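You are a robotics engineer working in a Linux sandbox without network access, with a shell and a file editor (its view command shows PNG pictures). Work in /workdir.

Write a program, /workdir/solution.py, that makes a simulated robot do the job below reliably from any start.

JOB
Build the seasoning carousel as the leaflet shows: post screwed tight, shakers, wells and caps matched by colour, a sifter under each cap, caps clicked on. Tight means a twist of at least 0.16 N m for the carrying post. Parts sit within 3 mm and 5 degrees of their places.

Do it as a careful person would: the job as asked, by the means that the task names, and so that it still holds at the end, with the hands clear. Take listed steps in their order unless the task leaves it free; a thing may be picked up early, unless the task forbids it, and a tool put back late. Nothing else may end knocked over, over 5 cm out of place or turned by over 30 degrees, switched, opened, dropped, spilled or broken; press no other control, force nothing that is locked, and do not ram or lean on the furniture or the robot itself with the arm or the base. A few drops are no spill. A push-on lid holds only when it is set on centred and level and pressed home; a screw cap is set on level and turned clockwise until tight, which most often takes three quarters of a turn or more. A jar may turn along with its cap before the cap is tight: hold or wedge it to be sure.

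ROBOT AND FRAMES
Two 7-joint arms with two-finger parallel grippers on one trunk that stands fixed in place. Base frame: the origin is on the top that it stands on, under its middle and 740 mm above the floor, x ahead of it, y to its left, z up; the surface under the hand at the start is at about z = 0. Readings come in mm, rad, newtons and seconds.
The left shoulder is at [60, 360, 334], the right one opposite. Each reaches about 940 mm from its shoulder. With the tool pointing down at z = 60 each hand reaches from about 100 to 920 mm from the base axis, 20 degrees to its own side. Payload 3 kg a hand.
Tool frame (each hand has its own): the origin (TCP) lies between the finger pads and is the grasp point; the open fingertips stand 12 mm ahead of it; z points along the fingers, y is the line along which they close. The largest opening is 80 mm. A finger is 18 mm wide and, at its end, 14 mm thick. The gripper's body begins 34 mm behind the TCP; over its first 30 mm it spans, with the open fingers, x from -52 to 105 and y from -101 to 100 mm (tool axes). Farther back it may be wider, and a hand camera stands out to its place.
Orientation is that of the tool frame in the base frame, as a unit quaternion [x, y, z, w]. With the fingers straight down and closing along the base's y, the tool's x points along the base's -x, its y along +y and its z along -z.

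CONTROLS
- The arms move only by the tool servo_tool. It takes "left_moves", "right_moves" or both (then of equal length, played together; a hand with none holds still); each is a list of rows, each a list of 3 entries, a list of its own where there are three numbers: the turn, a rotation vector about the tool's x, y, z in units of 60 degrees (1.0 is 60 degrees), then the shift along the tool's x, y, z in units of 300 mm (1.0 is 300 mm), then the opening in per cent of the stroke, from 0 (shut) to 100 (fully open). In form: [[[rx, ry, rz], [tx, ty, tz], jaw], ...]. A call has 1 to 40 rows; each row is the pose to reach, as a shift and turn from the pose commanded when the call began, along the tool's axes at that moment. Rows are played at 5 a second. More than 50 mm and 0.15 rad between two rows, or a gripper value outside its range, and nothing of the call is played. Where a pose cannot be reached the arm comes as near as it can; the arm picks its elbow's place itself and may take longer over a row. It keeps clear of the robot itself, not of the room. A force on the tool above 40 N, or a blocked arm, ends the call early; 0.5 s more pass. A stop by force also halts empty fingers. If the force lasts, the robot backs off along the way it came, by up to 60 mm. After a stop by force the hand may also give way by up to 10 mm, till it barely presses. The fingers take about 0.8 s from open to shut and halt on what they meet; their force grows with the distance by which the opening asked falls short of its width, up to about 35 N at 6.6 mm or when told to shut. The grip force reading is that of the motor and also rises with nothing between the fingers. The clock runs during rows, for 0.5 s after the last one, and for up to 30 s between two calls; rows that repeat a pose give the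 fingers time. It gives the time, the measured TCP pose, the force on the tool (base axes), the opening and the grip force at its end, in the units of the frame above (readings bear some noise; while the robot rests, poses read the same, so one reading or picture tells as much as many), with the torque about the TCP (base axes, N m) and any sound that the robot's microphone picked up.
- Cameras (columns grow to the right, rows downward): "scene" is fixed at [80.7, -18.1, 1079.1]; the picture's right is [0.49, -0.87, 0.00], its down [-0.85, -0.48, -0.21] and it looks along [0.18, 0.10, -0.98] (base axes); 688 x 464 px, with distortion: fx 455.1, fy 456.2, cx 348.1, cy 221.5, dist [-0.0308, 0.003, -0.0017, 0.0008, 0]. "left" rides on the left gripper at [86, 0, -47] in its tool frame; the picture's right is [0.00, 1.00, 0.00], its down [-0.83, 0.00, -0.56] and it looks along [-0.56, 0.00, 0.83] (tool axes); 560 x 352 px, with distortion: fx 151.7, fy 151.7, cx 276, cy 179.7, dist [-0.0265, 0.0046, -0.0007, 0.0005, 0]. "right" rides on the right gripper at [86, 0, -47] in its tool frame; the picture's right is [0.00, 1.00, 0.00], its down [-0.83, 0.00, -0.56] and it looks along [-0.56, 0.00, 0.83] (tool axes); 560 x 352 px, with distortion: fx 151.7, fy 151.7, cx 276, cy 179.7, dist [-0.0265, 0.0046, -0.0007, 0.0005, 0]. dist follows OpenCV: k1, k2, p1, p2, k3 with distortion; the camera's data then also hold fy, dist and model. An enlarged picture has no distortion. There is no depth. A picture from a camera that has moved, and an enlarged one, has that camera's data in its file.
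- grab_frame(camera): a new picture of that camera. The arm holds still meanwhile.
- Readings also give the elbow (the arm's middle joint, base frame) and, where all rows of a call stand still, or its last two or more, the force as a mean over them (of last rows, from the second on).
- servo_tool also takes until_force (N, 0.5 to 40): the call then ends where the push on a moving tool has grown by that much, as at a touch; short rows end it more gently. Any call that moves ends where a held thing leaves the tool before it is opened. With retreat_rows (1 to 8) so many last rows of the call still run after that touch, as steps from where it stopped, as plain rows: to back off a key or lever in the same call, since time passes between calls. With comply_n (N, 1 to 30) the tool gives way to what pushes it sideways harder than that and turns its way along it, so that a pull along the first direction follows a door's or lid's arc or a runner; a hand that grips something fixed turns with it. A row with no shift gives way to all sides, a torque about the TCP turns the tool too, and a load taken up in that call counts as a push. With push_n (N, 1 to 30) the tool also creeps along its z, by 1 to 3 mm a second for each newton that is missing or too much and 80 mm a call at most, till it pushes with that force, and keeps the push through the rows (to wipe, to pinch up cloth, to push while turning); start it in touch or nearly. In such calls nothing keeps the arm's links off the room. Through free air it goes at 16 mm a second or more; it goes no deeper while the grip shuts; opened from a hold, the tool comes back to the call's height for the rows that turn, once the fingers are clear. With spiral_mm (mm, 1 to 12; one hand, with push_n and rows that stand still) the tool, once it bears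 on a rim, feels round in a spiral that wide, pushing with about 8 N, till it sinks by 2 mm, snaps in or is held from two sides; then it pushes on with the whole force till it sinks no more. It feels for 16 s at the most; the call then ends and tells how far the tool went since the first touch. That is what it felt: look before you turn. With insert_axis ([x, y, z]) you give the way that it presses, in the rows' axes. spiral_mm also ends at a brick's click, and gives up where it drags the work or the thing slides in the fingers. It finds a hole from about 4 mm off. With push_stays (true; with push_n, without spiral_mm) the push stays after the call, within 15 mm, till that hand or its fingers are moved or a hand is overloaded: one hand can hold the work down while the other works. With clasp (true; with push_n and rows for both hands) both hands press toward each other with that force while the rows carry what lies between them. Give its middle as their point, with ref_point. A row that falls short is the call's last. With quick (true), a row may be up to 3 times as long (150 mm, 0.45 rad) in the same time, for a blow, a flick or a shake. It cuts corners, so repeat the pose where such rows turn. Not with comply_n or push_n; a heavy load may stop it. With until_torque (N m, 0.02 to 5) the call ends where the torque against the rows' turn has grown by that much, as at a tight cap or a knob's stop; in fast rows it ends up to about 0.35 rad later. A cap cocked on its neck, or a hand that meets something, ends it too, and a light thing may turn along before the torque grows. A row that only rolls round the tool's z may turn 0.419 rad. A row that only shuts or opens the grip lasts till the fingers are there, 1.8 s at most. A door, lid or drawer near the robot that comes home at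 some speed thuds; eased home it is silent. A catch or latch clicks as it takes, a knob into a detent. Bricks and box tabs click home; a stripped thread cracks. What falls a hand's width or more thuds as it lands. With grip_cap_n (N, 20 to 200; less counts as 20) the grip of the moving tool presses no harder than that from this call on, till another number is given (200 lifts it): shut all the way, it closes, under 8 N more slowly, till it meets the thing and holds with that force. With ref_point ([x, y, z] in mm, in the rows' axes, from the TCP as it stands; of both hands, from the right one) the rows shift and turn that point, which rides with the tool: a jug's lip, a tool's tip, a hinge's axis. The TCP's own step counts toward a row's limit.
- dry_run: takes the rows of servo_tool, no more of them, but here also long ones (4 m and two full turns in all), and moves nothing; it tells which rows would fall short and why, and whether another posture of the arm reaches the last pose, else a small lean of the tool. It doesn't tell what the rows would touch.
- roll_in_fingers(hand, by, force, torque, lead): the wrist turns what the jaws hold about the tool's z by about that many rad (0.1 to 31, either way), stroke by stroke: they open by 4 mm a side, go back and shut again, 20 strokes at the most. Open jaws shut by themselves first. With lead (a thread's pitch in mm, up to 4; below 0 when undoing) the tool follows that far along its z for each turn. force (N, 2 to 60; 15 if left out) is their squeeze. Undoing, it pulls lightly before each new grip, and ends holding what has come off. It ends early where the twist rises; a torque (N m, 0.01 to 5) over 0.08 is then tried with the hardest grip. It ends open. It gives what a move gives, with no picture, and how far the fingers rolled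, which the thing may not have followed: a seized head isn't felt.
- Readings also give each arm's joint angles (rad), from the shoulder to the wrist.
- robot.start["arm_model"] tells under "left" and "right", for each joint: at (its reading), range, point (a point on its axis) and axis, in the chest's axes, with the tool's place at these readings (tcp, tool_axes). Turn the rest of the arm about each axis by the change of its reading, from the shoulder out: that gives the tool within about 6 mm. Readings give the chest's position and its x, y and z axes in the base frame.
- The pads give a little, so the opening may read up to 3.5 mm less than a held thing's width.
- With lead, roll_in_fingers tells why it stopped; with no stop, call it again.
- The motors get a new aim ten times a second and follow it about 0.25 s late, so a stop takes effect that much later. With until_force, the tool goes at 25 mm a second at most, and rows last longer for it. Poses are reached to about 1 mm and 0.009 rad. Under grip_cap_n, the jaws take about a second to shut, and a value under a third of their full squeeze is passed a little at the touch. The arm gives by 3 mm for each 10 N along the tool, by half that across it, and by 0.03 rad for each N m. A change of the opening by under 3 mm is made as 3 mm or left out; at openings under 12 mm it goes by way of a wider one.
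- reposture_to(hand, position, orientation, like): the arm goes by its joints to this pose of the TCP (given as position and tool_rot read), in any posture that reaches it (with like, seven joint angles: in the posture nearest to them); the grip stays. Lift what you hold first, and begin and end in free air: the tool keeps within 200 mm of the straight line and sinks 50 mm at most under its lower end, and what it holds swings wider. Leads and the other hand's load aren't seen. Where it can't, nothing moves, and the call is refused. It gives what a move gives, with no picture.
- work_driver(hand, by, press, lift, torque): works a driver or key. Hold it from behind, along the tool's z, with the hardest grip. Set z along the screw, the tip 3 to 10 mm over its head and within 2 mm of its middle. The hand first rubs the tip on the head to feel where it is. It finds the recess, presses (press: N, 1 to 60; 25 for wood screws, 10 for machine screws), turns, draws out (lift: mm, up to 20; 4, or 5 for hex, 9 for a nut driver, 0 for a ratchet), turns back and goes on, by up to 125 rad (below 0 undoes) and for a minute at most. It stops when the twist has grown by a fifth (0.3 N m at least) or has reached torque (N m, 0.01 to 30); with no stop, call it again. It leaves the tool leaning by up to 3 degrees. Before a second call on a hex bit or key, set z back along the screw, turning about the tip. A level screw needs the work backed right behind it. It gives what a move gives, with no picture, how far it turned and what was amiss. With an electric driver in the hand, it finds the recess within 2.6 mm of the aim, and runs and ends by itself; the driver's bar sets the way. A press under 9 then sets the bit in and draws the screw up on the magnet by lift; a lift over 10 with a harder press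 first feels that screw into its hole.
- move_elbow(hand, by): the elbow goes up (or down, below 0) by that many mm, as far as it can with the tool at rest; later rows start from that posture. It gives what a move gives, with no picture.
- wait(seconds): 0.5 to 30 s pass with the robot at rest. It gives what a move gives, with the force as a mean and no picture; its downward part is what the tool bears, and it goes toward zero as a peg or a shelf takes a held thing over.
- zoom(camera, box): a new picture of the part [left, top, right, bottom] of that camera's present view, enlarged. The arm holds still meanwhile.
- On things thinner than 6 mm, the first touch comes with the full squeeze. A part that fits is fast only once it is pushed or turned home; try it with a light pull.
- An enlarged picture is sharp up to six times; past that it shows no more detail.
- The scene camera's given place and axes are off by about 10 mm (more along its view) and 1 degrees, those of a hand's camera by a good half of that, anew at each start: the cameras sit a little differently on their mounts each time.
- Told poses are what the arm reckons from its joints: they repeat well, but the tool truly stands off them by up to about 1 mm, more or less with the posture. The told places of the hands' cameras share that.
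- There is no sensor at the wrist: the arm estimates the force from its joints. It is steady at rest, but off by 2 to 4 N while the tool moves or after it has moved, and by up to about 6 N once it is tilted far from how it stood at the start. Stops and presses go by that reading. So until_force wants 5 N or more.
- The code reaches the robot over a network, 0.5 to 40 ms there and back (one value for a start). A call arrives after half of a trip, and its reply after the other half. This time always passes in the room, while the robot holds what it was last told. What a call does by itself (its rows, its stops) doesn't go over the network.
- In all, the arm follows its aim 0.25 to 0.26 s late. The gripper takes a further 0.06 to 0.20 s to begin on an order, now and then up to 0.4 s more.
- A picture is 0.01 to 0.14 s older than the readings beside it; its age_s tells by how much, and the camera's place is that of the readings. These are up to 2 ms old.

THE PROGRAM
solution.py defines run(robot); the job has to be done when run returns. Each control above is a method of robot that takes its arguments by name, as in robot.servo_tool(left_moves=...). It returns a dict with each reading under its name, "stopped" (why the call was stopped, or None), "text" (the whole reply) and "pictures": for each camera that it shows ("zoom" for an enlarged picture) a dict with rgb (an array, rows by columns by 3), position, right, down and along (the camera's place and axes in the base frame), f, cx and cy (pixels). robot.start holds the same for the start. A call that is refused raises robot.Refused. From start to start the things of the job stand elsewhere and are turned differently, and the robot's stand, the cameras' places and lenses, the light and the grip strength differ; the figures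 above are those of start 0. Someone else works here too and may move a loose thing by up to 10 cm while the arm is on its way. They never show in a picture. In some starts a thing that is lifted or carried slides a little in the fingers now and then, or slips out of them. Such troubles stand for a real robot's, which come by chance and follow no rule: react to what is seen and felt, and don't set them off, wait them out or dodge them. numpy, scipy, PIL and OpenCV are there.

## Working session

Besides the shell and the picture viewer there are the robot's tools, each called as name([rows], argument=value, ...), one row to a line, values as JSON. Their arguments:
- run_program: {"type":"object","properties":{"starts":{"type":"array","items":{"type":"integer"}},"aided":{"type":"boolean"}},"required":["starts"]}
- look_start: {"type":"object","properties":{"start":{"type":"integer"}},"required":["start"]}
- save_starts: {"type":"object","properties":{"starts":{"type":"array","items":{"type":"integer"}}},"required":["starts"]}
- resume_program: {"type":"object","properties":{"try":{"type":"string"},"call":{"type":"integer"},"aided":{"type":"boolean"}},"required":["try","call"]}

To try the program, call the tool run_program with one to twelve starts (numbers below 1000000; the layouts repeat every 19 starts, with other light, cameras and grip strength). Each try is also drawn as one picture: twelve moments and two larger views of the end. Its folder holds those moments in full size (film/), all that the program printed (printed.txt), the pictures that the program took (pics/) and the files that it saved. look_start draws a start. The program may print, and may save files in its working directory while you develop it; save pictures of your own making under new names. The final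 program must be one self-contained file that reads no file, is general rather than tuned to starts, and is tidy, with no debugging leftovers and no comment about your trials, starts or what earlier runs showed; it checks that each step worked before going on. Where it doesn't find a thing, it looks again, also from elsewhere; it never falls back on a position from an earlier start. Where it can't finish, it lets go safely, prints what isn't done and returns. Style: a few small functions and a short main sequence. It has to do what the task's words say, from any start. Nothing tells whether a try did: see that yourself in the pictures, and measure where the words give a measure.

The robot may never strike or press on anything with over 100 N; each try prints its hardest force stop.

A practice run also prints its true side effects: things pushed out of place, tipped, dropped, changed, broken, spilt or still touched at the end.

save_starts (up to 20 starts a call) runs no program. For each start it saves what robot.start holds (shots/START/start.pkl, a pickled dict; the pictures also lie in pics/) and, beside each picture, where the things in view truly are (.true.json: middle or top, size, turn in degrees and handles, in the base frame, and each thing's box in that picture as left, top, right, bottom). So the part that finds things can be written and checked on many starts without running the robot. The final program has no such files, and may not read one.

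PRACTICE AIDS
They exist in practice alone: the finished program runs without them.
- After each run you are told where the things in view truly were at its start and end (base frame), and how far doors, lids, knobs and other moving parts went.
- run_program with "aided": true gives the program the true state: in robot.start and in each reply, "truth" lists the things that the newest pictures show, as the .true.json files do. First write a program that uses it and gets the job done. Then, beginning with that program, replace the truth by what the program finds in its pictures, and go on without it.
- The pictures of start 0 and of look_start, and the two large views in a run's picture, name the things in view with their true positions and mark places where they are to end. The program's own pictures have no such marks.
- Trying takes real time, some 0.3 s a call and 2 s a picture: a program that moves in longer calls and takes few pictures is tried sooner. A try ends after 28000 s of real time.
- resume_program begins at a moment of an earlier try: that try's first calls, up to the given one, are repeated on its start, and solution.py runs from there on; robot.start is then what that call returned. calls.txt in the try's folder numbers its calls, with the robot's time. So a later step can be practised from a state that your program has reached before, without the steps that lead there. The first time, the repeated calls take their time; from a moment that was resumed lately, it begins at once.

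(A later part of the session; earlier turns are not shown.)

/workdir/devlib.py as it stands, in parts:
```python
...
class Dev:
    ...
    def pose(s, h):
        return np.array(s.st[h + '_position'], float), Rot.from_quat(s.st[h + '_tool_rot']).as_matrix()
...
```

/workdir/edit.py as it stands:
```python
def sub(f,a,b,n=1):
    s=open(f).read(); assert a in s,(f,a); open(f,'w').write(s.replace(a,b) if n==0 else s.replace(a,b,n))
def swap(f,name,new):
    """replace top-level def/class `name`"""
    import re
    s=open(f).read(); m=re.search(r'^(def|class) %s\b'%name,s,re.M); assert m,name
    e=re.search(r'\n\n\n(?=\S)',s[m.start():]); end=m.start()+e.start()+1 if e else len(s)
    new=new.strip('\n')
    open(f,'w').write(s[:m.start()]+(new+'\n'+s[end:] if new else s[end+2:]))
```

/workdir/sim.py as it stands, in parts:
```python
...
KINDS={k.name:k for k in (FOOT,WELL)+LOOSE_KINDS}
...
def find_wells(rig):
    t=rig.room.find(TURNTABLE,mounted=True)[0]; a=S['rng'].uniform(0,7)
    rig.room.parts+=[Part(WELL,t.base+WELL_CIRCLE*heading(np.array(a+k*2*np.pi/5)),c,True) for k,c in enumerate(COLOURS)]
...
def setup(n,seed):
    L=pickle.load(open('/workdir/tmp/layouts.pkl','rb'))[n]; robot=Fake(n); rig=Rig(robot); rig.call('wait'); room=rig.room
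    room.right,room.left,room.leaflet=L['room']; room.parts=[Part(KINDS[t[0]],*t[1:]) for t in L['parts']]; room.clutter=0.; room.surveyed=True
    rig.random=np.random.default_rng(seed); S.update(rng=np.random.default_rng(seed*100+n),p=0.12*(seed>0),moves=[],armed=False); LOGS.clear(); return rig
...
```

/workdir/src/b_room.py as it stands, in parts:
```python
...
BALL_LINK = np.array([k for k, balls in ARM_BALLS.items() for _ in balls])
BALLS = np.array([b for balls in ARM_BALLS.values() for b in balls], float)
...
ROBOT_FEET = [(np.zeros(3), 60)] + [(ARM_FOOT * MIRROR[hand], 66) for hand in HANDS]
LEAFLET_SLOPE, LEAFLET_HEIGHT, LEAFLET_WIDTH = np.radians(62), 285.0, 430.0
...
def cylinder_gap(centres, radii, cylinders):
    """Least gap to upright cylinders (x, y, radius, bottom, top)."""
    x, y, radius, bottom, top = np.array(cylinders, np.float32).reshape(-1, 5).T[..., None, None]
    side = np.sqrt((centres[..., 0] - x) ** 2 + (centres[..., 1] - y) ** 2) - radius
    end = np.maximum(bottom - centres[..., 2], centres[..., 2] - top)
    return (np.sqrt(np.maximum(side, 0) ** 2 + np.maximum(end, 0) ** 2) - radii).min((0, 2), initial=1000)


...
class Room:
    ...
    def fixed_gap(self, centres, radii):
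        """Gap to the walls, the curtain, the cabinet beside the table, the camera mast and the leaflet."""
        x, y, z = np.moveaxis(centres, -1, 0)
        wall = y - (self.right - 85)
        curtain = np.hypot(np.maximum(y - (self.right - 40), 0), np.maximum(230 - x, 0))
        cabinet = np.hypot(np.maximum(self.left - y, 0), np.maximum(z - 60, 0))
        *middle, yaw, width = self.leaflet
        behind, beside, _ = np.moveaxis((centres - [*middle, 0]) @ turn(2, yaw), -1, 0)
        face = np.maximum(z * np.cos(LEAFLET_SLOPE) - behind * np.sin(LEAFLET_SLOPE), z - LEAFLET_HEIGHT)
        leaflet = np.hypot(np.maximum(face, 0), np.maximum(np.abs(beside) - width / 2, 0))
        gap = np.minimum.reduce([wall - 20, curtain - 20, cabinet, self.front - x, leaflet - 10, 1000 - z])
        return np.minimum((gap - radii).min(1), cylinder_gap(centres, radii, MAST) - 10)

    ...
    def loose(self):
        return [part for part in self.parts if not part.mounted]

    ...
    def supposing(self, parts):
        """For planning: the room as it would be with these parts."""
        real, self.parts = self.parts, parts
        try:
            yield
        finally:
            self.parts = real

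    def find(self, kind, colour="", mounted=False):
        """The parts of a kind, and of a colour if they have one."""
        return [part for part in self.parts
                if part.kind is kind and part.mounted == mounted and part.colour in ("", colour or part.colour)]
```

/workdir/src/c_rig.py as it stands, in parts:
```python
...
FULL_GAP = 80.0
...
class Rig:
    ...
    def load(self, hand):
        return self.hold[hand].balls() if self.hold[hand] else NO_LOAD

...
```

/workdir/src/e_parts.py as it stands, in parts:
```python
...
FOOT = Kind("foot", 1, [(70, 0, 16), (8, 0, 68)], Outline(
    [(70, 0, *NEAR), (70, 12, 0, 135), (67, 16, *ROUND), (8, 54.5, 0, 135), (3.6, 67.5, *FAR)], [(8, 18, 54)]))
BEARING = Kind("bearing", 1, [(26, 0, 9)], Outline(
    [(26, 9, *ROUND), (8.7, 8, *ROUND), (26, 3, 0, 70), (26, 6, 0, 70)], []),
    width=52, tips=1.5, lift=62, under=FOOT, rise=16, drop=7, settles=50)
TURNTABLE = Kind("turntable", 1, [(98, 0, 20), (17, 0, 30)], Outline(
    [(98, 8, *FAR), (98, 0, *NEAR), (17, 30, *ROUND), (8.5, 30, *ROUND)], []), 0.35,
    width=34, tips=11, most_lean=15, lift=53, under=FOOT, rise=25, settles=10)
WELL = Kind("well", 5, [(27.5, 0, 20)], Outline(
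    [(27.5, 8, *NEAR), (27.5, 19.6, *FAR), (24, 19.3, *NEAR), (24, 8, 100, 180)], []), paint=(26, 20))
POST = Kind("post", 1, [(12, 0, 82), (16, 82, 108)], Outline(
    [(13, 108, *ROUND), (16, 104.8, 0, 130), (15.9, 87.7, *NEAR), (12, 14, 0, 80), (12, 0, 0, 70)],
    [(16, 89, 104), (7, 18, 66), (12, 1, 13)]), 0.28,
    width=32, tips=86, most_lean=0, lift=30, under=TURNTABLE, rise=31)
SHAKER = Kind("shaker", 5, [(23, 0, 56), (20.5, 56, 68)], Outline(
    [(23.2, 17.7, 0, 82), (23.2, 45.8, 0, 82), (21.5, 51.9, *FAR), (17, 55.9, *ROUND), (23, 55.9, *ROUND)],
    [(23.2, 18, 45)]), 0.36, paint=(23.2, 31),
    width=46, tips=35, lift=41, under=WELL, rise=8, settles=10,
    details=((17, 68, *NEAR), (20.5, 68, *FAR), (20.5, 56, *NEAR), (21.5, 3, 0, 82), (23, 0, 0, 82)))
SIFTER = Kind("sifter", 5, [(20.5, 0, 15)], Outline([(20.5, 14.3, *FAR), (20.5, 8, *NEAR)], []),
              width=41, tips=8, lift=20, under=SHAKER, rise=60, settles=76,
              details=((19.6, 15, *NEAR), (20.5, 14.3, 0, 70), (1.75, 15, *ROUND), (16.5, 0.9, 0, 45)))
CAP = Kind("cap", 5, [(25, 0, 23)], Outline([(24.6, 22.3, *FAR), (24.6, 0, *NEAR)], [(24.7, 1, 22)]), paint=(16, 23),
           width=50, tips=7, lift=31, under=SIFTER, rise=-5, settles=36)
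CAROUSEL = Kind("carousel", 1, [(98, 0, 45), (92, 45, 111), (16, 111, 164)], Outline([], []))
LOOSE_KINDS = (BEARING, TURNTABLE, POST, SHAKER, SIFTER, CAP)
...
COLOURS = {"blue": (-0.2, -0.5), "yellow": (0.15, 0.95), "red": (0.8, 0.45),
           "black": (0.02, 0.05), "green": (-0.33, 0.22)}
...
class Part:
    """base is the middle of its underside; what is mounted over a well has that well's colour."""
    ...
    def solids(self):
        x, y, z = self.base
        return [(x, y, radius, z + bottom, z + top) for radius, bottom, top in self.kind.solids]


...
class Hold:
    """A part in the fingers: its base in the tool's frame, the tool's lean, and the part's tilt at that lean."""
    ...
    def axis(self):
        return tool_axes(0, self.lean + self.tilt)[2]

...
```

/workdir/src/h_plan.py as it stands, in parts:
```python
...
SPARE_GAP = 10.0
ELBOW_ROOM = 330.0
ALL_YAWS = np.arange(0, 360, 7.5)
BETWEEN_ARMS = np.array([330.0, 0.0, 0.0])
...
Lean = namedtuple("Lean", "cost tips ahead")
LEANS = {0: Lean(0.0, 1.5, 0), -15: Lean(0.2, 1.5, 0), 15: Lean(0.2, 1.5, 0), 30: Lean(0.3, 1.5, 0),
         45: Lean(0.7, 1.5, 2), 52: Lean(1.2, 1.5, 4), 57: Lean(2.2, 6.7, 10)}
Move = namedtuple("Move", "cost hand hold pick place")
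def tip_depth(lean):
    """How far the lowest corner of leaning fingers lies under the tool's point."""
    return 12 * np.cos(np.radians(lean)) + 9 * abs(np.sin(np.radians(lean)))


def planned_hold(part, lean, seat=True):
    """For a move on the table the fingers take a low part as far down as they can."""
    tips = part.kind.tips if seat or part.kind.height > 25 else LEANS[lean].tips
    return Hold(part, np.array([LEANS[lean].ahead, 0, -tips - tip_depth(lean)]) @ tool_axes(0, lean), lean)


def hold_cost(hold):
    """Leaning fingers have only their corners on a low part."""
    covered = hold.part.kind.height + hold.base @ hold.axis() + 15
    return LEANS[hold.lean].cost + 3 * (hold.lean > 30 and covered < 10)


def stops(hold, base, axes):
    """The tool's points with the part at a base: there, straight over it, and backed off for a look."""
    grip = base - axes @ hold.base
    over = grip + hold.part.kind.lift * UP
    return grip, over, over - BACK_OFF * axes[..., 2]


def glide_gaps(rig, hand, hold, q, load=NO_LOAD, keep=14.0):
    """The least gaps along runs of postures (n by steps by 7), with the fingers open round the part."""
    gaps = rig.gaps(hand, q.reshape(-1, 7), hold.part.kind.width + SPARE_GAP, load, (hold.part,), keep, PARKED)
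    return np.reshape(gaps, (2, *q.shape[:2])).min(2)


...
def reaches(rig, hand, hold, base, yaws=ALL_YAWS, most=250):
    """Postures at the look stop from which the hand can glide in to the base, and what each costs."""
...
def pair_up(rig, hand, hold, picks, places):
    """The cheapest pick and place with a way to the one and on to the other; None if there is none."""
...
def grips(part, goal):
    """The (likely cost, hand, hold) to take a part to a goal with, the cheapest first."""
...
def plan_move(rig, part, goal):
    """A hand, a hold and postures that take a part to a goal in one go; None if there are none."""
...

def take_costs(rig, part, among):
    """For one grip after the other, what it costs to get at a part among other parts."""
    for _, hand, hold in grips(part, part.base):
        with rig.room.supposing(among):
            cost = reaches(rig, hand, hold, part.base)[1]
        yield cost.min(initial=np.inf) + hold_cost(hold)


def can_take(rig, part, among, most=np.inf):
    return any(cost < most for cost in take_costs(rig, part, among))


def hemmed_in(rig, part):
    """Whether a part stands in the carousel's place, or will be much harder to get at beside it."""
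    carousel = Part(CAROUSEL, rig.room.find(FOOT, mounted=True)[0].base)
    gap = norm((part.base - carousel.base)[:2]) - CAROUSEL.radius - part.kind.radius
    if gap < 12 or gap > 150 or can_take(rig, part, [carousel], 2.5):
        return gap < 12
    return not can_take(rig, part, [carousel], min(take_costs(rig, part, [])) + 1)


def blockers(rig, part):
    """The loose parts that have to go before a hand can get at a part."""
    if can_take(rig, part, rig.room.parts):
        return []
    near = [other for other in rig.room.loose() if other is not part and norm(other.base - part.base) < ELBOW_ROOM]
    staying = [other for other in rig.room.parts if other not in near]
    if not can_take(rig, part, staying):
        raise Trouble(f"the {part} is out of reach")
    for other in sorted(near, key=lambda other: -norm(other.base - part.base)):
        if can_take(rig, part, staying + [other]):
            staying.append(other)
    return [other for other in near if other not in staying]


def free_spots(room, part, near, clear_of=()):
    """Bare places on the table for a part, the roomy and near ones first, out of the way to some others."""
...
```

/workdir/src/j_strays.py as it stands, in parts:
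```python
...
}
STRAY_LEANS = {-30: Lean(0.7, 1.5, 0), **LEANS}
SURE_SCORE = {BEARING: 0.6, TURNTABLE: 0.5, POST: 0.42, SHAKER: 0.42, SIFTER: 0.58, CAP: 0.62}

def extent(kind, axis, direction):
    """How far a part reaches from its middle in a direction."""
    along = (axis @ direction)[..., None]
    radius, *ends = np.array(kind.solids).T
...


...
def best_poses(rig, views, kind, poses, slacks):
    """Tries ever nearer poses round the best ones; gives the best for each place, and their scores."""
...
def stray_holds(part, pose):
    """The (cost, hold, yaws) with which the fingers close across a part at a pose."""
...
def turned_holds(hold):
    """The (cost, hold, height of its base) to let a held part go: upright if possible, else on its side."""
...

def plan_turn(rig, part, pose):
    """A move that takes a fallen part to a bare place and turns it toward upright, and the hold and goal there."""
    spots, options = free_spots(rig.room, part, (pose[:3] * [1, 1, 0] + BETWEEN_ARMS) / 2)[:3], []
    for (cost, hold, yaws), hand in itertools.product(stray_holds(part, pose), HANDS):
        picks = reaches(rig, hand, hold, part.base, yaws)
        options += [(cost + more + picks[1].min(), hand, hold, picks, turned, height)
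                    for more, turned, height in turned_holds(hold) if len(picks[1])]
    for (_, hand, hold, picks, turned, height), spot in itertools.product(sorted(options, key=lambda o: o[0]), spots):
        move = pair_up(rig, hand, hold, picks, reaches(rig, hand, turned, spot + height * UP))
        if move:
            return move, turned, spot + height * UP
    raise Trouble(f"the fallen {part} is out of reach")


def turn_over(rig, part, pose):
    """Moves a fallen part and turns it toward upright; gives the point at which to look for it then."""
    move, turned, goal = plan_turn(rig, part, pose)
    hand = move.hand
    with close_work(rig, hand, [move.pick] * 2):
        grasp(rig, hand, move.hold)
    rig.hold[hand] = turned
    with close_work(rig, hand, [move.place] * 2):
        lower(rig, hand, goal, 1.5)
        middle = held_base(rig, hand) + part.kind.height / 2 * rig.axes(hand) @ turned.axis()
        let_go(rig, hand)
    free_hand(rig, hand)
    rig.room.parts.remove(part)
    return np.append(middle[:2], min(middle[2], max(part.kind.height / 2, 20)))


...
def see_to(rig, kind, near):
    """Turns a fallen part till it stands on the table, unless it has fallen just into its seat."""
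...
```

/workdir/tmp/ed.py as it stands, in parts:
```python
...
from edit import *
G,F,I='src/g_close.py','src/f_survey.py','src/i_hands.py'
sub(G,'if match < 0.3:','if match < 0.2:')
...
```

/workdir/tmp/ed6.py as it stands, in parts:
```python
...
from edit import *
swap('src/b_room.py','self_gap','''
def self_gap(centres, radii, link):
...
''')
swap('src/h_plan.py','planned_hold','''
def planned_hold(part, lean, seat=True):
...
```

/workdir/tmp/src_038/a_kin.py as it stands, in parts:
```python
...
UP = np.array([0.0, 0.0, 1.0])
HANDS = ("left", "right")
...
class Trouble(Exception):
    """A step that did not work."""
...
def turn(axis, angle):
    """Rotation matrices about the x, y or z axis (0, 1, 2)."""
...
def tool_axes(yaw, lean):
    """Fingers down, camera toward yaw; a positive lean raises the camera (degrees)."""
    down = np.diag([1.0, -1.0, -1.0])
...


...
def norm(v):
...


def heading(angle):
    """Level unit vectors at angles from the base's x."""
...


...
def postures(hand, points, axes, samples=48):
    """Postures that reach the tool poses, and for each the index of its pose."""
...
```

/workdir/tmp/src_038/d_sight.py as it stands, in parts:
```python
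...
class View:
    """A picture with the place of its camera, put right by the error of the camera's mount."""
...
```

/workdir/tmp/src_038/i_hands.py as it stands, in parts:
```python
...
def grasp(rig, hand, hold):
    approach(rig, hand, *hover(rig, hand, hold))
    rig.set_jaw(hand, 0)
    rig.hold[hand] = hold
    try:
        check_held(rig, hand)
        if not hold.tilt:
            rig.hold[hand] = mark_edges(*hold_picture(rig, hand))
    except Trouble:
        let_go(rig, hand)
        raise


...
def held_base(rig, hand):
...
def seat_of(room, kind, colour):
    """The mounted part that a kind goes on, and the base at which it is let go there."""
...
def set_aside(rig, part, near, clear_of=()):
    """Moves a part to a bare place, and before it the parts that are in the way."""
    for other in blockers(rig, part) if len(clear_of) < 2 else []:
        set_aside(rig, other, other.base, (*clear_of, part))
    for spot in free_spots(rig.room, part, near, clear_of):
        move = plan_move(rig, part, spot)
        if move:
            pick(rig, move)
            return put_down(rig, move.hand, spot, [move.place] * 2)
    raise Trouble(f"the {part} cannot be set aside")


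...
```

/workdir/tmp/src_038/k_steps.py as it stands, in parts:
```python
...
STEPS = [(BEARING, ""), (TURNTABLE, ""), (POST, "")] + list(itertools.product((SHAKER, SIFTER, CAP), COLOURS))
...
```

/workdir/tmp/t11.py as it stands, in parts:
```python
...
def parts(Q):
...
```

View /workdir/tmp/m.png

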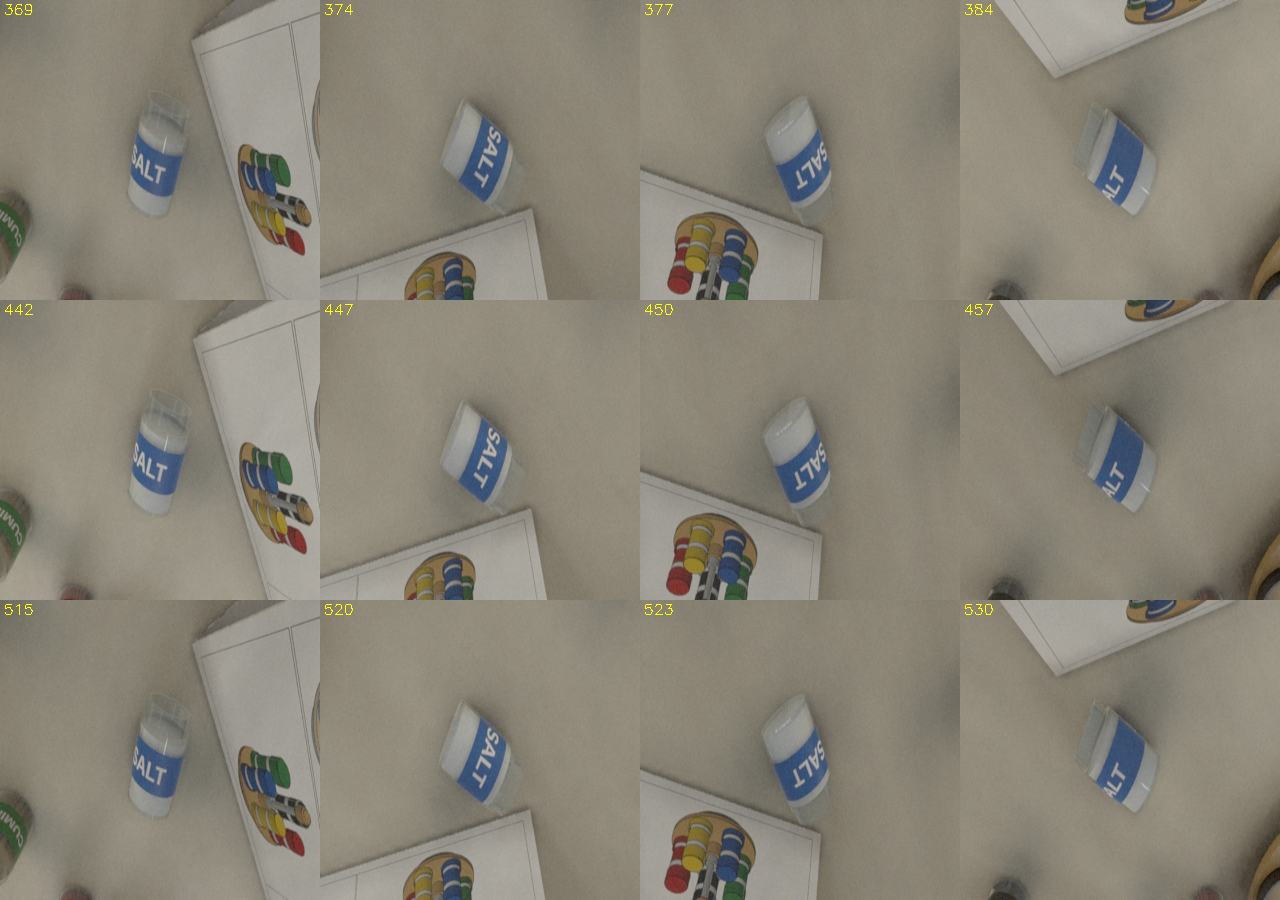

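```bash
cd /workdir && cat > tmp/t1007.py <<'EOF'
import sys,json; sys.argv=['x']
exec(open('/workdir/sim.py').read().split("if __name__")[0])
rig=setup(0,0); room=rig.room; print(room.right,room.left,np.array(room.leaflet))
P=lambda k,x,y,z=0,c='',m=False: Part(k,np.array([x,y,z],float),c,m)
room.parts=[P(FOOT,300,190,0,'',True),P(BEARING,300,190,16,'',True),P(TURNTABLE,300,190,25,'',True),P(POST,300,190,56,'',True)]+[P(SHAKER,*p) for p in [(315,650),(294,331),(370,579),(292,442)]]+[P(SIFTER,*p) for p in [(460,-188),(220,12),(167,460),(300,541),(99,620)]]+[P(CAP,*p) for p in [(123,-189),(128,101),(132,-7),(218,-213),(190,-80)]]
views=[]
for n in (515,520,523,530):
    d=json.load(open(f'/workdir/runs/039_start1007/pics/{n}_zoom.json')); d['rgb']=cv2.imread(f'/workdir/runs/039_start1007/pics/{n}_zoom.png')[...,::-1].copy(); views.append(View(d,np.zeros(6)))
if os.path.exists('/workdir/tmp/pose1007.npy'): pose=np.load('/workdir/tmp/pose1007.npy')
else:
    poses=np.c_[rig.random.normal([469,408,23],10,(30000,3)),Rotation.random(30000,rig.random).apply(UP)]
    poses,sc=best_poses(rig,views,SHAKER,poses,(3,2.5,2,1.5,1,.7)); print(poses[0],sc[0]); pose=poses[0]; pose[:3]=469,408,23; pose[5]=0; pose[3:]/=norm(pose[3:]); np.save('/workdir/tmp/pose1007.npy',pose)
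part=Part(SHAKER,pose[:3]-34*pose[3:],'blue')
if __name__=='__main__':
  for cost,hold,yaws in stray_holds(part,pose):
    out=[]
    for hand in HANDS:
        axes=tool_axes(yaws,hold.lean); grip=stops(hold,part.base,axes)[0]; q,i=postures(hand,grip,axes,24)
        a,p=glide_gaps(rig,hand,hold,q[:,None]) if len(q) else (np.array([-99]),)*2
        fx=room.fixed_gap(grip[:1,None]+(BALLS[BALL_LINK==8,:3]@axes[0].T)[None],BALLS[BALL_LINK==8,3])
        out.append('%s n%d arm %.0f parts %.0f fixed %.0f reach %d'%(hand[0],len(q),a.max(),p.max(),fx[0],len(reaches(rig,hand,hold,part.base,yaws)[0])))
    print('yaw %.0f lean %.0f tilt %.0f'%(yaws[0],hold.lean,hold.tilt),out,[(round(t.lean),round(t.tilt)) for _,t,_ in turned_holds(hold)])
EOF
python tmp/t1007.py
```

```text
-432.0 804.0 [536.44 236.01   0.02 460.  ]
[467.83 406.42  25.33   0.76   0.65  -0.05] 0.2895175896971813
yaw 41 lean -30 tilt 90 ['l n13 arm -18 parts 15 fixed -18 reach 0', 'r n0 arm -99 parts -99 fixed -18 reach 0'] [(60, 0), (55, 5), (50, 10), (-30, 90)]
yaw 41 lean 0 tilt 90 ['l n18 arm -2 parts 58 fixed -2 reach 0', 'r n0 arm -99 parts -99 fixed -2 reach 0'] [(80, 10), (0, 90)]
yaw 41 lean -15 tilt 90 ['l n14 arm -14 parts 43 fixed -14 reach 0', 'r n0 arm -99 parts -99 fixed -14 reach 0'] [(75, 0), (70, 5), (65, 10), (-15, 90)]
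yaw 221 lean 0 tilt -90 ['l n17 arm 2 parts 58 fixed 2 reach 10', 'r n0 arm -99 parts -99 fixed 2 reach 0'] [(0, -90)]
yaw 221 lean 15 tilt -90 ['l n12 arm -8 parts 53 fixed -8 reach 0', 'r n0 arm -99 parts -99 fixed -8 reach 0'] [(15, -90)]
yaw 221 lean 30 tilt -90 ['l n13 arm -18 parts 37 fixed -18 reach 0', 'r n0 arm -99 parts -99 fixed -18 reach 0'] [(-50, -10), (30, -90)]
yaw 221 lean 45 tilt -90 ['l n12 arm -36 parts 19 fixed -36 reach 0', 'r n0 arm -99 parts -99 fixed -36 reach 0'] [(-45, 0), (-40, -5), (-35, -10), (45, -90)]
yaw 221 lean 52 tilt -90 ['l n12 arm -38 parts 10 fixed -38 reach 0', 'r n0 arm -99 parts -99 fixed -38 reach 0'] [(-38, 0), (-33, -5), (-28, -10), (52, -90)]
yaw 221 lean 57 tilt -90 ['l n10 arm -38 parts 4 fixed -38 reach 0', 'r n0 arm -99 parts -99 fixed -38 reach 0'] [(-33, 0), (-28, -5), (-23, -10), (57, -90)]
```

```bash
cd /workdir && cat > tmp/mkcases.py <<'EOF'
"""room states at every pick of the rehearsal, and fallen poses drawn from them"""
import sys; sys.argv=['x']
exec(open('/workdir/sim.py').read().split("if __name__")[0])
rng=np.random.default_rng(5); cases=[]
def touching(room,kind,pose,others):
    ax=pose[3:]; pts=np.array([pose[:3]+s*ax*max(kind.height/2-kind.radius*.5,0) for s in(-1,0,1)]); r=np.full(3,float(kind.radius))
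    if abs(ax[2])>.5: pts[:,2]=kind.height
    sol=[s for p in others for s in p.solids()]+[(*p[:2],x,0,300) for p,x in ROBOT_FEET]
    if abs(ax[2])>.5: sol=[(x,y,rr,-50,300) for x,y,rr,b,t in sol if b<kind.height]
    if cylinder_gap(pts[None],r,sol)[0]<0: return 'part'
    *m,yaw,w=room.leaflet; b,s,z=((pts-[*m,0])@turn(2,yaw)).T
    f=z*np.cos(LEAFLET_SLOPE)-b*np.sin(LEAFLET_SLOPE) if abs(ax[2])<.5 else -b
    if (np.hypot(f.clip(0),(abs(s)-215).clip(0))-r).min()<0: return 'leaflet'
    if not(80<pose[0]<740 and room.right+40<pose[1]<room.left-40): return 'edge'
for n in range(19):
    for rep in range(1):
        rig=setup(n,0); room=rig.room
        for kind,colour in STEPS:
            if kind is TURNTABLE:
                for p in room.loose():
                    if p.kind is not TURNTABLE and norm(p.base-room.parts[0].base)<98+p.kind.radius+25: p.base=free_spots(room,p,(p.base+BETWEEN_ARMS)/2)[0]
            if kind is SHAKER and not room.find(WELL,mounted=True): find_wells(rig)
            under,seat=seat_of(room,kind,colour); part=min(room.find(kind,colour),key=lambda p:norm(p.base-seat)); others=[p for p in room.parts if p is not part]
            if kind is not TURNTABLE and (kind is not SIFTER and kind is not CAP or rng.random()<.5):
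              for _ in range(100):
                u=rng.random()*(rng.random()<.55); a=rng.uniform(0,7); d=heading(np.array(a))
                t=rng.choice([0,180,90],p={SHAKER:[0,0,1],POST:[0,0,1],CAP:[.35,.35,.3],SIFTER:[.45,.5,.05],BEARING:[1,0,0]}[kind])
                ax=np.array([-d[1],d[0],0]) if t==90 else UP*np.cos(np.radians(t))
                if kind is SHAKER: d=turn(2,rng.normal(0,.5))@d
                pose=np.r_[(part.base+(seat-part.base)*u)[:2]+rng.normal(0,20,2),extent(kind,ax,-UP),ax]
                if touching(room,kind,pose,others): continue
                why=None
                for _ in range(int(rng.exponential(90 if t==90 else 40)/2)):
                    why=touching(room,kind,pose+np.r_[2*d,0,0,0],others)
                    if why: break
                    pose[:3]+=2*d
                if why=='edge': continue
                cases.append(dict(n=n,kind=kind.name,colour=colour,pose=pose,why=why,parts=[(p.kind.name,p.base.copy(),p.colour,p.mounted) for p in others])); break
            part.base,part.mounted,part.colour=under.base+kind.rise*UP,True,colour
pickle.dump(cases,open('/workdir/tmp/cases.pkl','wb'))
import collections; print(len(cases),collections.Counter((c['kind'],c['why']) for c in cases))
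EOF
python tmp/mkcases.py
cat > tmp/evs.py <<'EOF'
"""evs.py half [kinds|indices]: rehearse standing fallen parts up"""
import sys; A=sys.argv[1:]; sys.argv=['x']
exec(open('/workdir/sim.py').read().split("if __name__")[0])
if os.environ.get('PATCH'): exec(open(os.environ['PATCH']).read())
cases=pickle.load(open('/workdir/tmp/cases.pkl','rb')); C={}
def measure_stray(rig,kind,near): return C['pose'],[]
def paint_of(*a): return np.array(COLOURS[C['colour']])
_grasp=grasp
def grasp(rig,hand,hold,*a,**k):
    rig.robot.grab=hold.part.kind.width; C['how'].append(('E' if hold.part.kind not in LOOSE_KINDS else 'a' if not hold.tilt else 't')); _grasp(rig,hand,hold,*a,**k)
_let_go=let_go
def let_go(rig,hand):
    h=rig.hold[hand]
    if C['how'][-1]!='a':
        k=C['kind']; ax=rig.axes(hand)@h.axis() if C['how'][-1]=='t' else rig.axes(hand)[:,1]; mid=held_base(rig,hand)+(k.height/2*ax if C['how'][-1]=='t' else 0)
        t=np.degrees(np.arccos(np.clip(ax[2],-1,1))); ax=UP if t<k.settles+1 else -UP if t>150 else ax*[1,1,0]/norm(ax[:2])
        C['pose']=np.r_[mid[:2],extent(k,ax,-UP),ax]
    _let_go(rig,hand)
half=int(A[0]); sel=[i for i,c in enumerate(cases) if not A[1:] or c['kind'] in A[1:] or str(i) in A[1:]]
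for i in sel[half::2] if half<2 else sel:
    c=cases[i]; rig=setup(c['n'],0); rig.room.parts=[Part(KINDS[t[0]],*t[1:]) for t in c['parts']]; kind=KINDS[c['kind']]
    C.update(pose=c['pose'].copy(),colour=c['colour'],how=[],kind=kind); t=time.time(); ok='ok'
    try:
        see_to(rig,kind,c['pose'][:3])
        if not C['how']:
            p=rig.room.parts[-1]
            if not plan_move(rig,p,seat_of(rig.room,kind,c['colour'])[1]): set_aside(rig,p,BETWEEN_ARMS)
    except Trouble as e: ok='FAIL'
    p=c['pose']; print(i,c['kind'],ok,c['why'],'n%d'%c['n'],p[:2].round(),'tilt %.0f yaw %.0f'%(np.degrees(np.arccos(p[5])),np.degrees(np.arctan2(p[4],p[3]))),''.join(C['how']),'%.0fs'%(time.time()-t),'from foot %.0f'%norm(p[:2]-rig.room.parts[0].base[:2]),flush=True)
EOF
cat > evs.sh <<'EOF'
#!/bin/sh
cd /workdir; out=$1; shift
python tmp/evs.py 0 "$@" > tmp/ea.txt 2>&1 & python tmp/evs.py 1 "$@" > tmp/eb.txt 2>&1; wait
sort -n tmp/ea.txt tmp/eb.txt > tmp/$out.txt; awk '{print $2,$3}' tmp/$out.txt | sort | uniq -c | tr '\n' ';'; echo
EOF
chmod +x evs.sh; time ./evs.sh ev0
```

```text
226 Counter({('shaker', None): 57, ('cap', None): 46, ('sifter', None): 35, ('shaker', 'part'): 26, ('bearing', None): 18, ('post', None): 17, ('shaker', 'leaflet'): 12, ('cap', 'part'): 8, ('sifter', 'part'): 4, ('post', 'part'): 2, ('bearing', 'part'): 1})
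      1 bearing FAIL;     18 bearing ok;     12 cap FAIL;     42 cap ok;      3 post FAIL;     16 post ok;     42 shaker FAIL;     53 shaker ok;     11 sifter FAIL;     28 sifter ok;
real	5m15.702s
user	8m34.879s
sys	1m40.339s
```

```bash
cd /workdir && grep FAIL tmp/ev0.txt | sed 's/  */ /g; s/\[ /[/'
```

```text
5 shaker FAIL part n0 [341. 405.] tilt 90 yaw -175 0s from foot 220
6 shaker FAIL None n0 [296. 475.] tilt 90 yaw 168 0s from foot 286
10 cap FAIL part n0 [140. -47.] tilt 90 yaw -29 0s from foot 286
14 shaker FAIL None n1 [204. 339.] tilt 90 yaw -102 0s from foot 558
17 shaker FAIL None n1 [235. -77.] tilt 90 yaw -108 0s from foot 148
19 cap FAIL part n1 [150. -339.] tilt 90 yaw -69 0s from foot 198
21 cap FAIL None n1 [113. -452.] tilt 0 yaw 0 1s from foot 306
26 shaker FAIL part n2 [368. 150.] tilt 90 yaw 50 0s from foot 366
28 shaker FAIL leaflet n2 [466. -79.] tilt 90 yaw 28 0s from foot 211
31 cap FAIL part n2 [321. -304.] tilt 180 yaw -180 2s from foot 95
33 post FAIL None n3 [193. -33.] tilt 90 yaw -113 0s from foot 249
38 shaker FAIL leaflet n3 [518. 442.] tilt 90 yaw 108 0s from foot 332
39 sifter FAIL part n3 [220. 230.] tilt 180 yaw -180 2s from foot 91
40 sifter FAIL part n3 [251. 267.] tilt 0 yaw 0 3s from foot 91
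41 sifter FAIL None n3 [177. 279.] tilt 0 yaw 0 2s from foot 153
45 cap FAIL None n3 [98. 265.] tilt 90 yaw -166 0s from foot 217
46 cap FAIL part n3 [249. 78.] tilt 90 yaw -176 0s from foot 124
51 shaker FAIL part n4 [325. 326.] tilt 90 yaw -64 0s from foot 139
53 shaker FAIL None n4 [384. -251.] tilt 90 yaw -144 0s from foot 449
55 shaker FAIL part n4 [306. 318.] tilt 90 yaw -27 0s from foot 129
56 sifter FAIL part n4 [245. 263.] tilt 0 yaw 0 3s from foot 91
65 shaker FAIL part n5 [388. 284.] tilt 90 yaw -21 0s from foot 129
74 bearing FAIL None n6 [156. -313.] tilt 0 yaw 0 2s from foot 381
75 post FAIL part n6 [343. -63.] tilt 90 yaw -155 0s from foot 112
76 shaker FAIL part n6 [353. 260.] tilt 90 yaw -154 0s from foot 226
77 shaker FAIL None n6 [328. 447.] tilt 90 yaw -31 0s from foot 408
78 shaker FAIL part n6 [376. 330.] tilt 90 yaw -157 0s from foot 301
90 shaker FAIL None n7 [453. 480.] tilt 90 yaw 51 0s from foot 329
92 shaker FAIL None n7 [409. 308.] tilt 90 yaw 35 0s from foot 161
93 shaker FAIL part n7 [312. 373.] tilt 90 yaw 115 0s from foot 184
94 shaker FAIL part n7 [266. 335.] tilt 90 yaw -55 0s from foot 150
95 sifter FAIL None n7 [139. 283.] tilt 0 yaw 0 2s from foot 187
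97 cap FAIL None n7 [429. 94.] tilt 90 yaw 128 0s from foot 159
98 cap FAIL None n7 [215. 73.] tilt 90 yaw 154 0s from foot 145
107 sifter FAIL None n8 [207. 213.] tilt 0 yaw 0 3s from foot 95
115 shaker FAIL None n9 [354. -72.] tilt 90 yaw -105 0s from foot 148
116 shaker FAIL None n9 [440. 231.] tilt 90 yaw -7 0s from foot 462
118 shaker FAIL leaflet n9 [369. 147.] tilt 90 yaw 28 0s from foot 363
121 cap FAIL part n9 [184. -257.] tilt 90 yaw 174 0s from foot 124
125 shaker FAIL part n10 [305. 458.] tilt 90 yaw -53 0s from foot 268
130 sifter FAIL None n10 [159. 379.] tilt 180 yaw -180 1s from foot 236
137 shaker FAIL None n11 [369. 377.] tilt 90 yaw -130 0s from foot 202
138 shaker FAIL part n11 [275. 311.] tilt 90 yaw 24 0s from foot 125
148 shaker FAIL part n12 [386. 359.] tilt 90 yaw -20 0s from foot 191
149 shaker FAIL part n12 [265. 570.] tilt 90 yaw -93 0s from foot 381
150 shaker FAIL None n12 [400. 303.] tilt 90 yaw 175 0s from foot 152
152 shaker FAIL part n12 [308. 398.] tilt 90 yaw -169 0s from foot 208
153 sifter FAIL None n12 [152. 216.] tilt 0 yaw 0 2s from foot 148
160 shaker FAIL part n13 [305. 93.] tilt 90 yaw -43 0s from foot 303
162 shaker FAIL None n13 [361. -81.] tilt 90 yaw 47 0s from foot 143
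164 shaker FAIL leaflet n13 [391. -5.] tilt 90 yaw 44 0s from foot 224
166 cap FAIL None n13 [167. -304.] tilt 0 yaw 0 1s from foot 163
183 shaker FAIL None n15 [435. 120.] tilt 90 yaw 167 0s from foot 267
185 shaker FAIL None n15 [438. 19.] tilt 90 yaw 105 0s from foot 189
186 shaker FAIL part n15 [215. 292.] tilt 90 yaw -150 0s from foot 411
187 shaker FAIL leaflet n15 [439. 38.] tilt 90 yaw 22 0s from foot 203
188 sifter FAIL None n15 [140. -34.] tilt 90 yaw -19 0s from foot 177
189 cap FAIL part n15 [107. -439.] tilt 0 yaw 0 1s from foot 381
190 cap FAIL None n15 [158. -220.] tilt 90 yaw -142 0s from foot 180
193 shaker FAIL leaflet n16 [491. 445.] tilt 90 yaw 27 0s from foot 318
195 shaker FAIL leaflet n16 [467. 300.] tilt 90 yaw 110 0s from foot 200
196 shaker FAIL leaflet n16 [497. 485.] tilt 90 yaw 23 0s from foot 355
206 shaker FAIL None n17 [395. 179.] tilt 90 yaw 143 0s from foot 304
208 shaker FAIL leaflet n17 [541. -4.] tilt 90 yaw 98 0s from foot 262
210 shaker FAIL part n17 [382. -19.] tilt 90 yaw -48 0s from foot 122
213 sifter FAIL None n17 [189. -134.] tilt 180 yaw -180 3s from foot 114
218 post FAIL part n18 [381. -203.] tilt 90 yaw -128 0s from foot 401
219 shaker FAIL part n18 [517. 447.] tilt 90 yaw 129 0s from foot 337
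224 sifter FAIL None n18 [163. 335.] tilt 0 yaw 0 2s from foot 199
```

```bash
cd /workdir && cat > tmp/p1.py <<'EOF'
import sys; sys.path.insert(0,'/workdir')
from edit import *
sub('src/b_room.py',"""        gap = np.minimum.reduce([wall - 20, curtain - 20, cabinet, self.front - x, leaflet - 10, 1000 - z])""",
"""        leaflet -= np.clip(z / 8, 2, 10)
        gap = np.minimum.reduce([wall - 20, curtain - 20, cabinet, self.front - x, leaflet, 1000 - z])""")
h='src/h_plan.py'
swap(h,'take_costs','''
def take_costs(rig, takes, among):
    """For one (hand, hold, yaws) after the other, what it costs to get at the hold's part among other parts."""
    for hand, hold, yaws in takes:
        with rig.room.supposing(among):
            cost = reaches(rig, hand, hold, hold.part.base, yaws)[1]
        yield cost.min(initial=np.inf) + hold_cost(hold)
''')
swap(h,'can_take','''
def can_take(rig, takes, among, most=np.inf):
    return any(cost < most for cost in take_costs(rig, takes, among))


def upright_takes(part):
    return [(hand, hold, ALL_YAWS) for _, hand, hold in grips(part, part.base)]
''')
swap(h,'hemmed_in','''
def hemmed_in(rig, part):
    """Whether a part stands in the carousel's place, or will be much harder to get at beside it."""
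    carousel, takes = Part(CAROUSEL, rig.room.find(FOOT, mounted=True)[0].base), upright_takes(part)
    gap = norm((part.base - carousel.base)[:2]) - CAROUSEL.radius - part.kind.radius
    if gap < 12 or gap > 150 or can_take(rig, takes, [carousel], 2.5):
        return gap < 12
    return not can_take(rig, takes, [carousel], min(take_costs(rig, takes, [])) + 1)
''')
swap(h,'blockers','''
def blockers(rig, part, takes):
    """The loose parts that have to go before a hand can get at a part."""
    if can_take(rig, takes, rig.room.parts):
        return []
    near = [other for other in rig.room.loose() if other is not part and norm(other.base - part.base) < ELBOW_ROOM]
    staying = [other for other in rig.room.parts if other not in near]
    if not can_take(rig, takes, staying):
        raise Trouble(f"the {part} is out of reach")
    for other in sorted(near, key=lambda other: -norm(other.base - part.base)):
        if can_take(rig, takes, staying + [other]):
            staying.append(other)
    return [other for other in near if other not in staying]
''')
i='src/i_hands.py'
sub(i,"blockers(rig, part) if","blockers(rig, part, upright_takes(part)) if")
sub(i,"        if not hold.tilt:\n","        if hold.part.kind in LOOSE_KINDS:\n")
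j='src/j_strays.py'
swap(j,'stray_holds','''
def across_holds(part, pose):
    """The (hold, yaws) with which the fingers close across a part at a pose."""
    kind, middle, axis = part.kind, pose[:3], pose[3:]
    part = replace(part, kind=replace(kind, lift=STRAY_LIFT))
    waist, lowest = min(kind.tips + 11, kind.height - 4), max(middle[2] - extent(kind, axis, -UP), 0)
    free_yaws = ALL_YAWS[np.sin(np.radians(ALL_YAWS / 2)) * norm(axis[:2]) * max(waist, 14) < 1]
    for side, (lean, (_, tips, ahead)) in itertools.product((0, 180), LEANS.items()):
        yaw = np.degrees(np.arctan2(axis[1], axis[0])) + side
        axes, point = tool_axes(yaw, lean), part.base + waist * axis - ahead * heading(np.radians(yaw))
        point[2] = max(point[2], lowest + 1 + tips + tip_depth(lean))
        if extent(kind, axis, -axes[:, 2]) + (point - middle) @ axes[:, 2] < 32:
            upright = np.degrees(np.arctan2(axis @ axes[:, 0], -axis @ axes[:, 2]))
            yield Hold(part, (part.base - point) @ axes, lean, upright - lean), yaw + free_yaws


def stand_in(part, pose):
    """An upright drum that stands for a fallen part; it is as wide between the fingers as that part is long."""
    kind, top = part.kind, pose[2] + extent(part.kind, pose[3:], UP)
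    solids = [(max(kind.radius, kind.height / 2), 0, top)]
    return Part(replace(kind, solids=solids, width=kind.height, tips=top - 19, lift=STRAY_LIFT), pose[:3] * [1, 1, 0])


def end_holds(part, pose):
    """The (hold, yaws) with which the fingers close on the two ends of a lying part."""
    yaws = np.degrees(np.arctan2(pose[4], pose[3])) + np.array([90, 270])
    fits = abs(pose[5]) < 0.2 and part.kind.height + SPARE_GAP < FULL_GAP
    return [(planned_hold(stand_in(part, pose), lean), yaws) for lean in LEANS if fits]
''')
swap(j,'plan_turn','''
def plan_turn(rig, part, pose):
    """A move that takes a fallen part to a bare place and turns it toward upright, and the hold and goal there."""
    spots, options = free_spots(rig.room, part, (pose[:3] * [1, 1, 0] + BETWEEN_ARMS) / 2)[:3], []
    ways = [(hold, yaws, list(turned_holds(hold))) for hold, yaws in across_holds(part, pose)]
    ways += [(hold, yaws, [(6, hold, 0)]) for hold, yaws in end_holds(part, pose)]
    for (hold, yaws, endings), hand in itertools.product(ways, HANDS):
        picks = reaches(rig, hand, hold, hold.part.base, yaws)
        options += [(LEANS[hold.lean].cost + cost + picks[1].min(), hand, hold, picks, turned, height)
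                    for cost, turned, height in endings if len(picks[1])]
    for (_, hand, hold, picks, turned, height), spot in itertools.product(sorted(options, key=lambda o: o[0]), spots):
        move = pair_up(rig, hand, hold, picks, reaches(rig, hand, turned, spot + height * UP))
        if move:
            return move, turned, spot + height * UP
    raise Trouble(f"the fallen {part} is out of reach")


def clear_round(rig, part, pose):
    """Sets aside the parts that keep the hands from a fallen part."""
    takes = [(hand, *way) for way in [*across_holds(part, pose), *end_holds(part, pose)] for hand in HANDS]
    others, fallen = blockers(rig, part, takes), replace(stand_in(part, pose), mounted=True)
    rig.room.parts.append(fallen)
    try:
        for other in others:
            set_aside(rig, other, other.base, [fallen])
    finally:
        rig.room.parts.remove(fallen)
''')
sub(j,"""    move, turned, goal = plan_turn(rig, part, pose)
""","""    clear_round(rig, part, pose)
    move, turned, goal = plan_turn(rig, part, pose)
""")
sub(j,"held_base(rig, hand) + part.kind.height / 2 * rig.axes(hand) @ turned.axis()","held_base(rig, hand) + turned.part.kind.height / 2 * rig.axes(hand) @ turned.axis()")
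sub(j,"    rig.room.parts.remove(part)\n    return np.append","    rig.room.parts.remove(turned.part)\n    return np.append")
sub(j,"STRAY_LEANS = {-30: Lean(0.7, 1.5, 0), **LEANS}\n","STRAY_LIFT = 75.0\n")
sub(h,"30: Lean(0.3, 1.5, 0),\n         45:","30: Lean(0.3, 1.5, 0),\n         -30: Lean(0.7, 1.5, 0), 45:")
sub('tmp/evs.py',"""C['how'].append(('E' if hold.part.kind not in LOOSE_KINDS else 'a' if not hold.tilt else 't'))""","""C['how'].append('a' if hold.part.kind in LOOSE_KINDS else 'E' if len(hold.part.kind.solids)==1 and hold.part.kind.solids!=C['kind'].solids else 't')""")
EOF
python tmp/p1.py; F=$(grep FAIL tmp/ev0.txt | cut -d' ' -f1); time ./evs.sh ev1 $F; sed 's/  */ /g; s/\[ /[/' tmp/ev1.txt
```

```text
      1 bearing FAIL;      9 cap FAIL;      3 cap ok;      2 post FAIL;      1 post ok;      6 shaker FAIL;     36 shaker ok;     11 sifter FAIL;
5 shaker ok part n0 [341. 405.] tilt 90 yaw -175 Et 3s from foot 220
6 shaker ok None n0 [296. 475.] tilt 90 yaw 168 Et 4s from foot 286
10 cap ok part n0 [140. -47.] tilt 90 yaw -29 at 7s from foot 286
14 shaker ok None n1 [204. 339.] tilt 90 yaw -102 Et 3s from foot 558
17 shaker ok None n1 [235. -77.] tilt 90 yaw -108 Et 3s from foot 148
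19 cap FAIL part n1 [150. -339.] tilt 90 yaw -69 0s from foot 198
21 cap FAIL None n1 [113. -452.] tilt 0 yaw 0 1s from foot 306
26 shaker ok part n2 [368. 150.] tilt 90 yaw 50 Et 3s from foot 366
28 shaker FAIL leaflet n2 [466. -79.] tilt 90 yaw 28 0s from foot 211
31 cap FAIL part n2 [321. -304.] tilt 180 yaw -180 6s from foot 95
33 post FAIL None n3 [193. -33.] tilt 90 yaw -113 4s from foot 249
38 shaker ok leaflet n3 [518. 442.] tilt 90 yaw 108 Et 3s from foot 332
39 sifter FAIL part n3 [220. 230.] tilt 180 yaw -180 5s from foot 91
40 sifter FAIL part n3 [251. 267.] tilt 0 yaw 0 3s from foot 91
41 sifter FAIL None n3 [177. 279.] tilt 0 yaw 0 3s from foot 153
45 cap FAIL None n3 [98. 265.] tilt 90 yaw -166 0s from foot 217
46 cap ok part n3 [249. 78.] tilt 90 yaw -176 Et 3s from foot 124
51 shaker ok part n4 [325. 326.] tilt 90 yaw -64 aEt 7s from foot 139
53 shaker ok None n4 [384. -251.] tilt 90 yaw -144 Et 3s from foot 449
55 shaker ok part n4 [306. 318.] tilt 90 yaw -27 Et 3s from foot 129
56 sifter FAIL part n4 [245. 263.] tilt 0 yaw 0 4s from foot 91
65 shaker ok part n5 [388. 284.] tilt 90 yaw -21 Et 3s from foot 129
74 bearing FAIL None n6 [156. -313.] tilt 0 yaw 0 2s from foot 381
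75 post FAIL part n6 [343. -63.] tilt 90 yaw -155 0s from foot 112
76 shaker ok part n6 [353. 260.] tilt 90 yaw -154 Et 3s from foot 226
77 shaker ok None n6 [328. 447.] tilt 90 yaw -31 Et 3s from foot 408
78 shaker ok part n6 [376. 330.] tilt 90 yaw -157 Et 3s from foot 301
90 shaker ok None n7 [453. 480.] tilt 90 yaw 51 Et 3s from foot 329
92 shaker ok None n7 [409. 308.] tilt 90 yaw 35 Et 3s from foot 161
93 shaker ok part n7 [312. 373.] tilt 90 yaw 115 Et 3s from foot 184
94 shaker ok part n7 [266. 335.] tilt 90 yaw -55 Et 3s from foot 150
95 sifter FAIL None n7 [139. 283.] tilt 0 yaw 0 3s from foot 187
97 cap FAIL None n7 [429. 94.] tilt 90 yaw 128 0s from foot 159
98 cap ok None n7 [215. 73.] tilt 90 yaw 154 Et 4s from foot 145
107 sifter FAIL None n8 [207. 213.] tilt 0 yaw 0 4s from foot 95
115 shaker FAIL None n9 [354. -72.] tilt 90 yaw -105 0s from foot 148
116 shaker ok None n9 [440. 231.] tilt 90 yaw -7 Et 3s from foot 462
118 shaker FAIL leaflet n9 [369. 147.] tilt 90 yaw 28 0s from foot 363
121 cap FAIL part n9 [184. -257.] tilt 90 yaw 174 0s from foot 124
125 shaker ok part n10 [305. 458.] tilt 90 yaw -53 Et 3s from foot 268
130 sifter FAIL None n10 [159. 379.] tilt 180 yaw -180 3s from foot 236
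137 shaker ok None n11 [369. 377.] tilt 90 yaw -130 Et 3s from foot 202
138 shaker ok part n11 [275. 311.] tilt 90 yaw 24 Et 3s from foot 125
148 shaker ok part n12 [386. 359.] tilt 90 yaw -20 Et 3s from foot 191
149 shaker ok part n12 [265. 570.] tilt 90 yaw -93 Et 3s from foot 381
150 shaker ok None n12 [400. 303.] tilt 90 yaw 175 Et 3s from foot 152
152 shaker ok part n12 [308. 398.] tilt 90 yaw -169 Et 3s from foot 208
153 sifter FAIL None n12 [152. 216.] tilt 0 yaw 0 3s from foot 148
160 shaker ok part n13 [305. 93.] tilt 90 yaw -43 EEt 4s from foot 303
162 shaker FAIL None n13 [361. -81.] tilt 90 yaw 47 0s from foot 143
164 shaker ok leaflet n13 [391. -5.] tilt 90 yaw 44 Et 2s from foot 224
166 cap FAIL None n13 [167. -304.] tilt 0 yaw 0 2s from foot 163
183 shaker ok None n15 [435. 120.] tilt 90 yaw 167 at 4s from foot 267
185 shaker ok None n15 [438. 19.] tilt 90 yaw 105 Ett 5s from foot 189
186 shaker ok part n15 [215. 292.] tilt 90 yaw -150 Et 2s from foot 411
187 shaker FAIL leaflet n15 [439. 38.] tilt 90 yaw 22 0s from foot 203
188 sifter FAIL None n15 [140. -34.] tilt 90 yaw -19 1s from foot 177
189 cap FAIL part n15 [107. -439.] tilt 0 yaw 0 1s from foot 381
190 cap FAIL None n15 [158. -220.] tilt 90 yaw -142 0s from foot 180
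193 shaker ok leaflet n16 [491. 445.] tilt 90 yaw 27 Et 3s from foot 318
195 shaker ok leaflet n16 [467. 300.] tilt 90 yaw 110 Et 3s from foot 200
196 shaker FAIL leaflet n16 [497. 485.] tilt 90 yaw 23 0s from foot 355
206 shaker ok None n17 [395. 179.] tilt 90 yaw 143 Et 3s from foot 304
208 shaker ok leaflet n17 [541. -4.] tilt 90 yaw 98 Et 3s from foot 262
210 shaker ok part n17 [382. -19.] tilt 90 yaw -48 Et 2s from foot 122
213 sifter FAIL None n17 [189. -134.] tilt 180 yaw -180 7s from foot 114
218 post ok part n18 [381. -203.] tilt 90 yaw -128 at 4s from foot 401
219 shaker ok part n18 [517. 447.] tilt 90 yaw 129 Et 3s from foot 337
224 sifter FAIL None n18 [163. 335.] tilt 0 yaw 0 2s from foot 199
real	1m36.436s
user	2m42.162s
sys	0m23.774s
```

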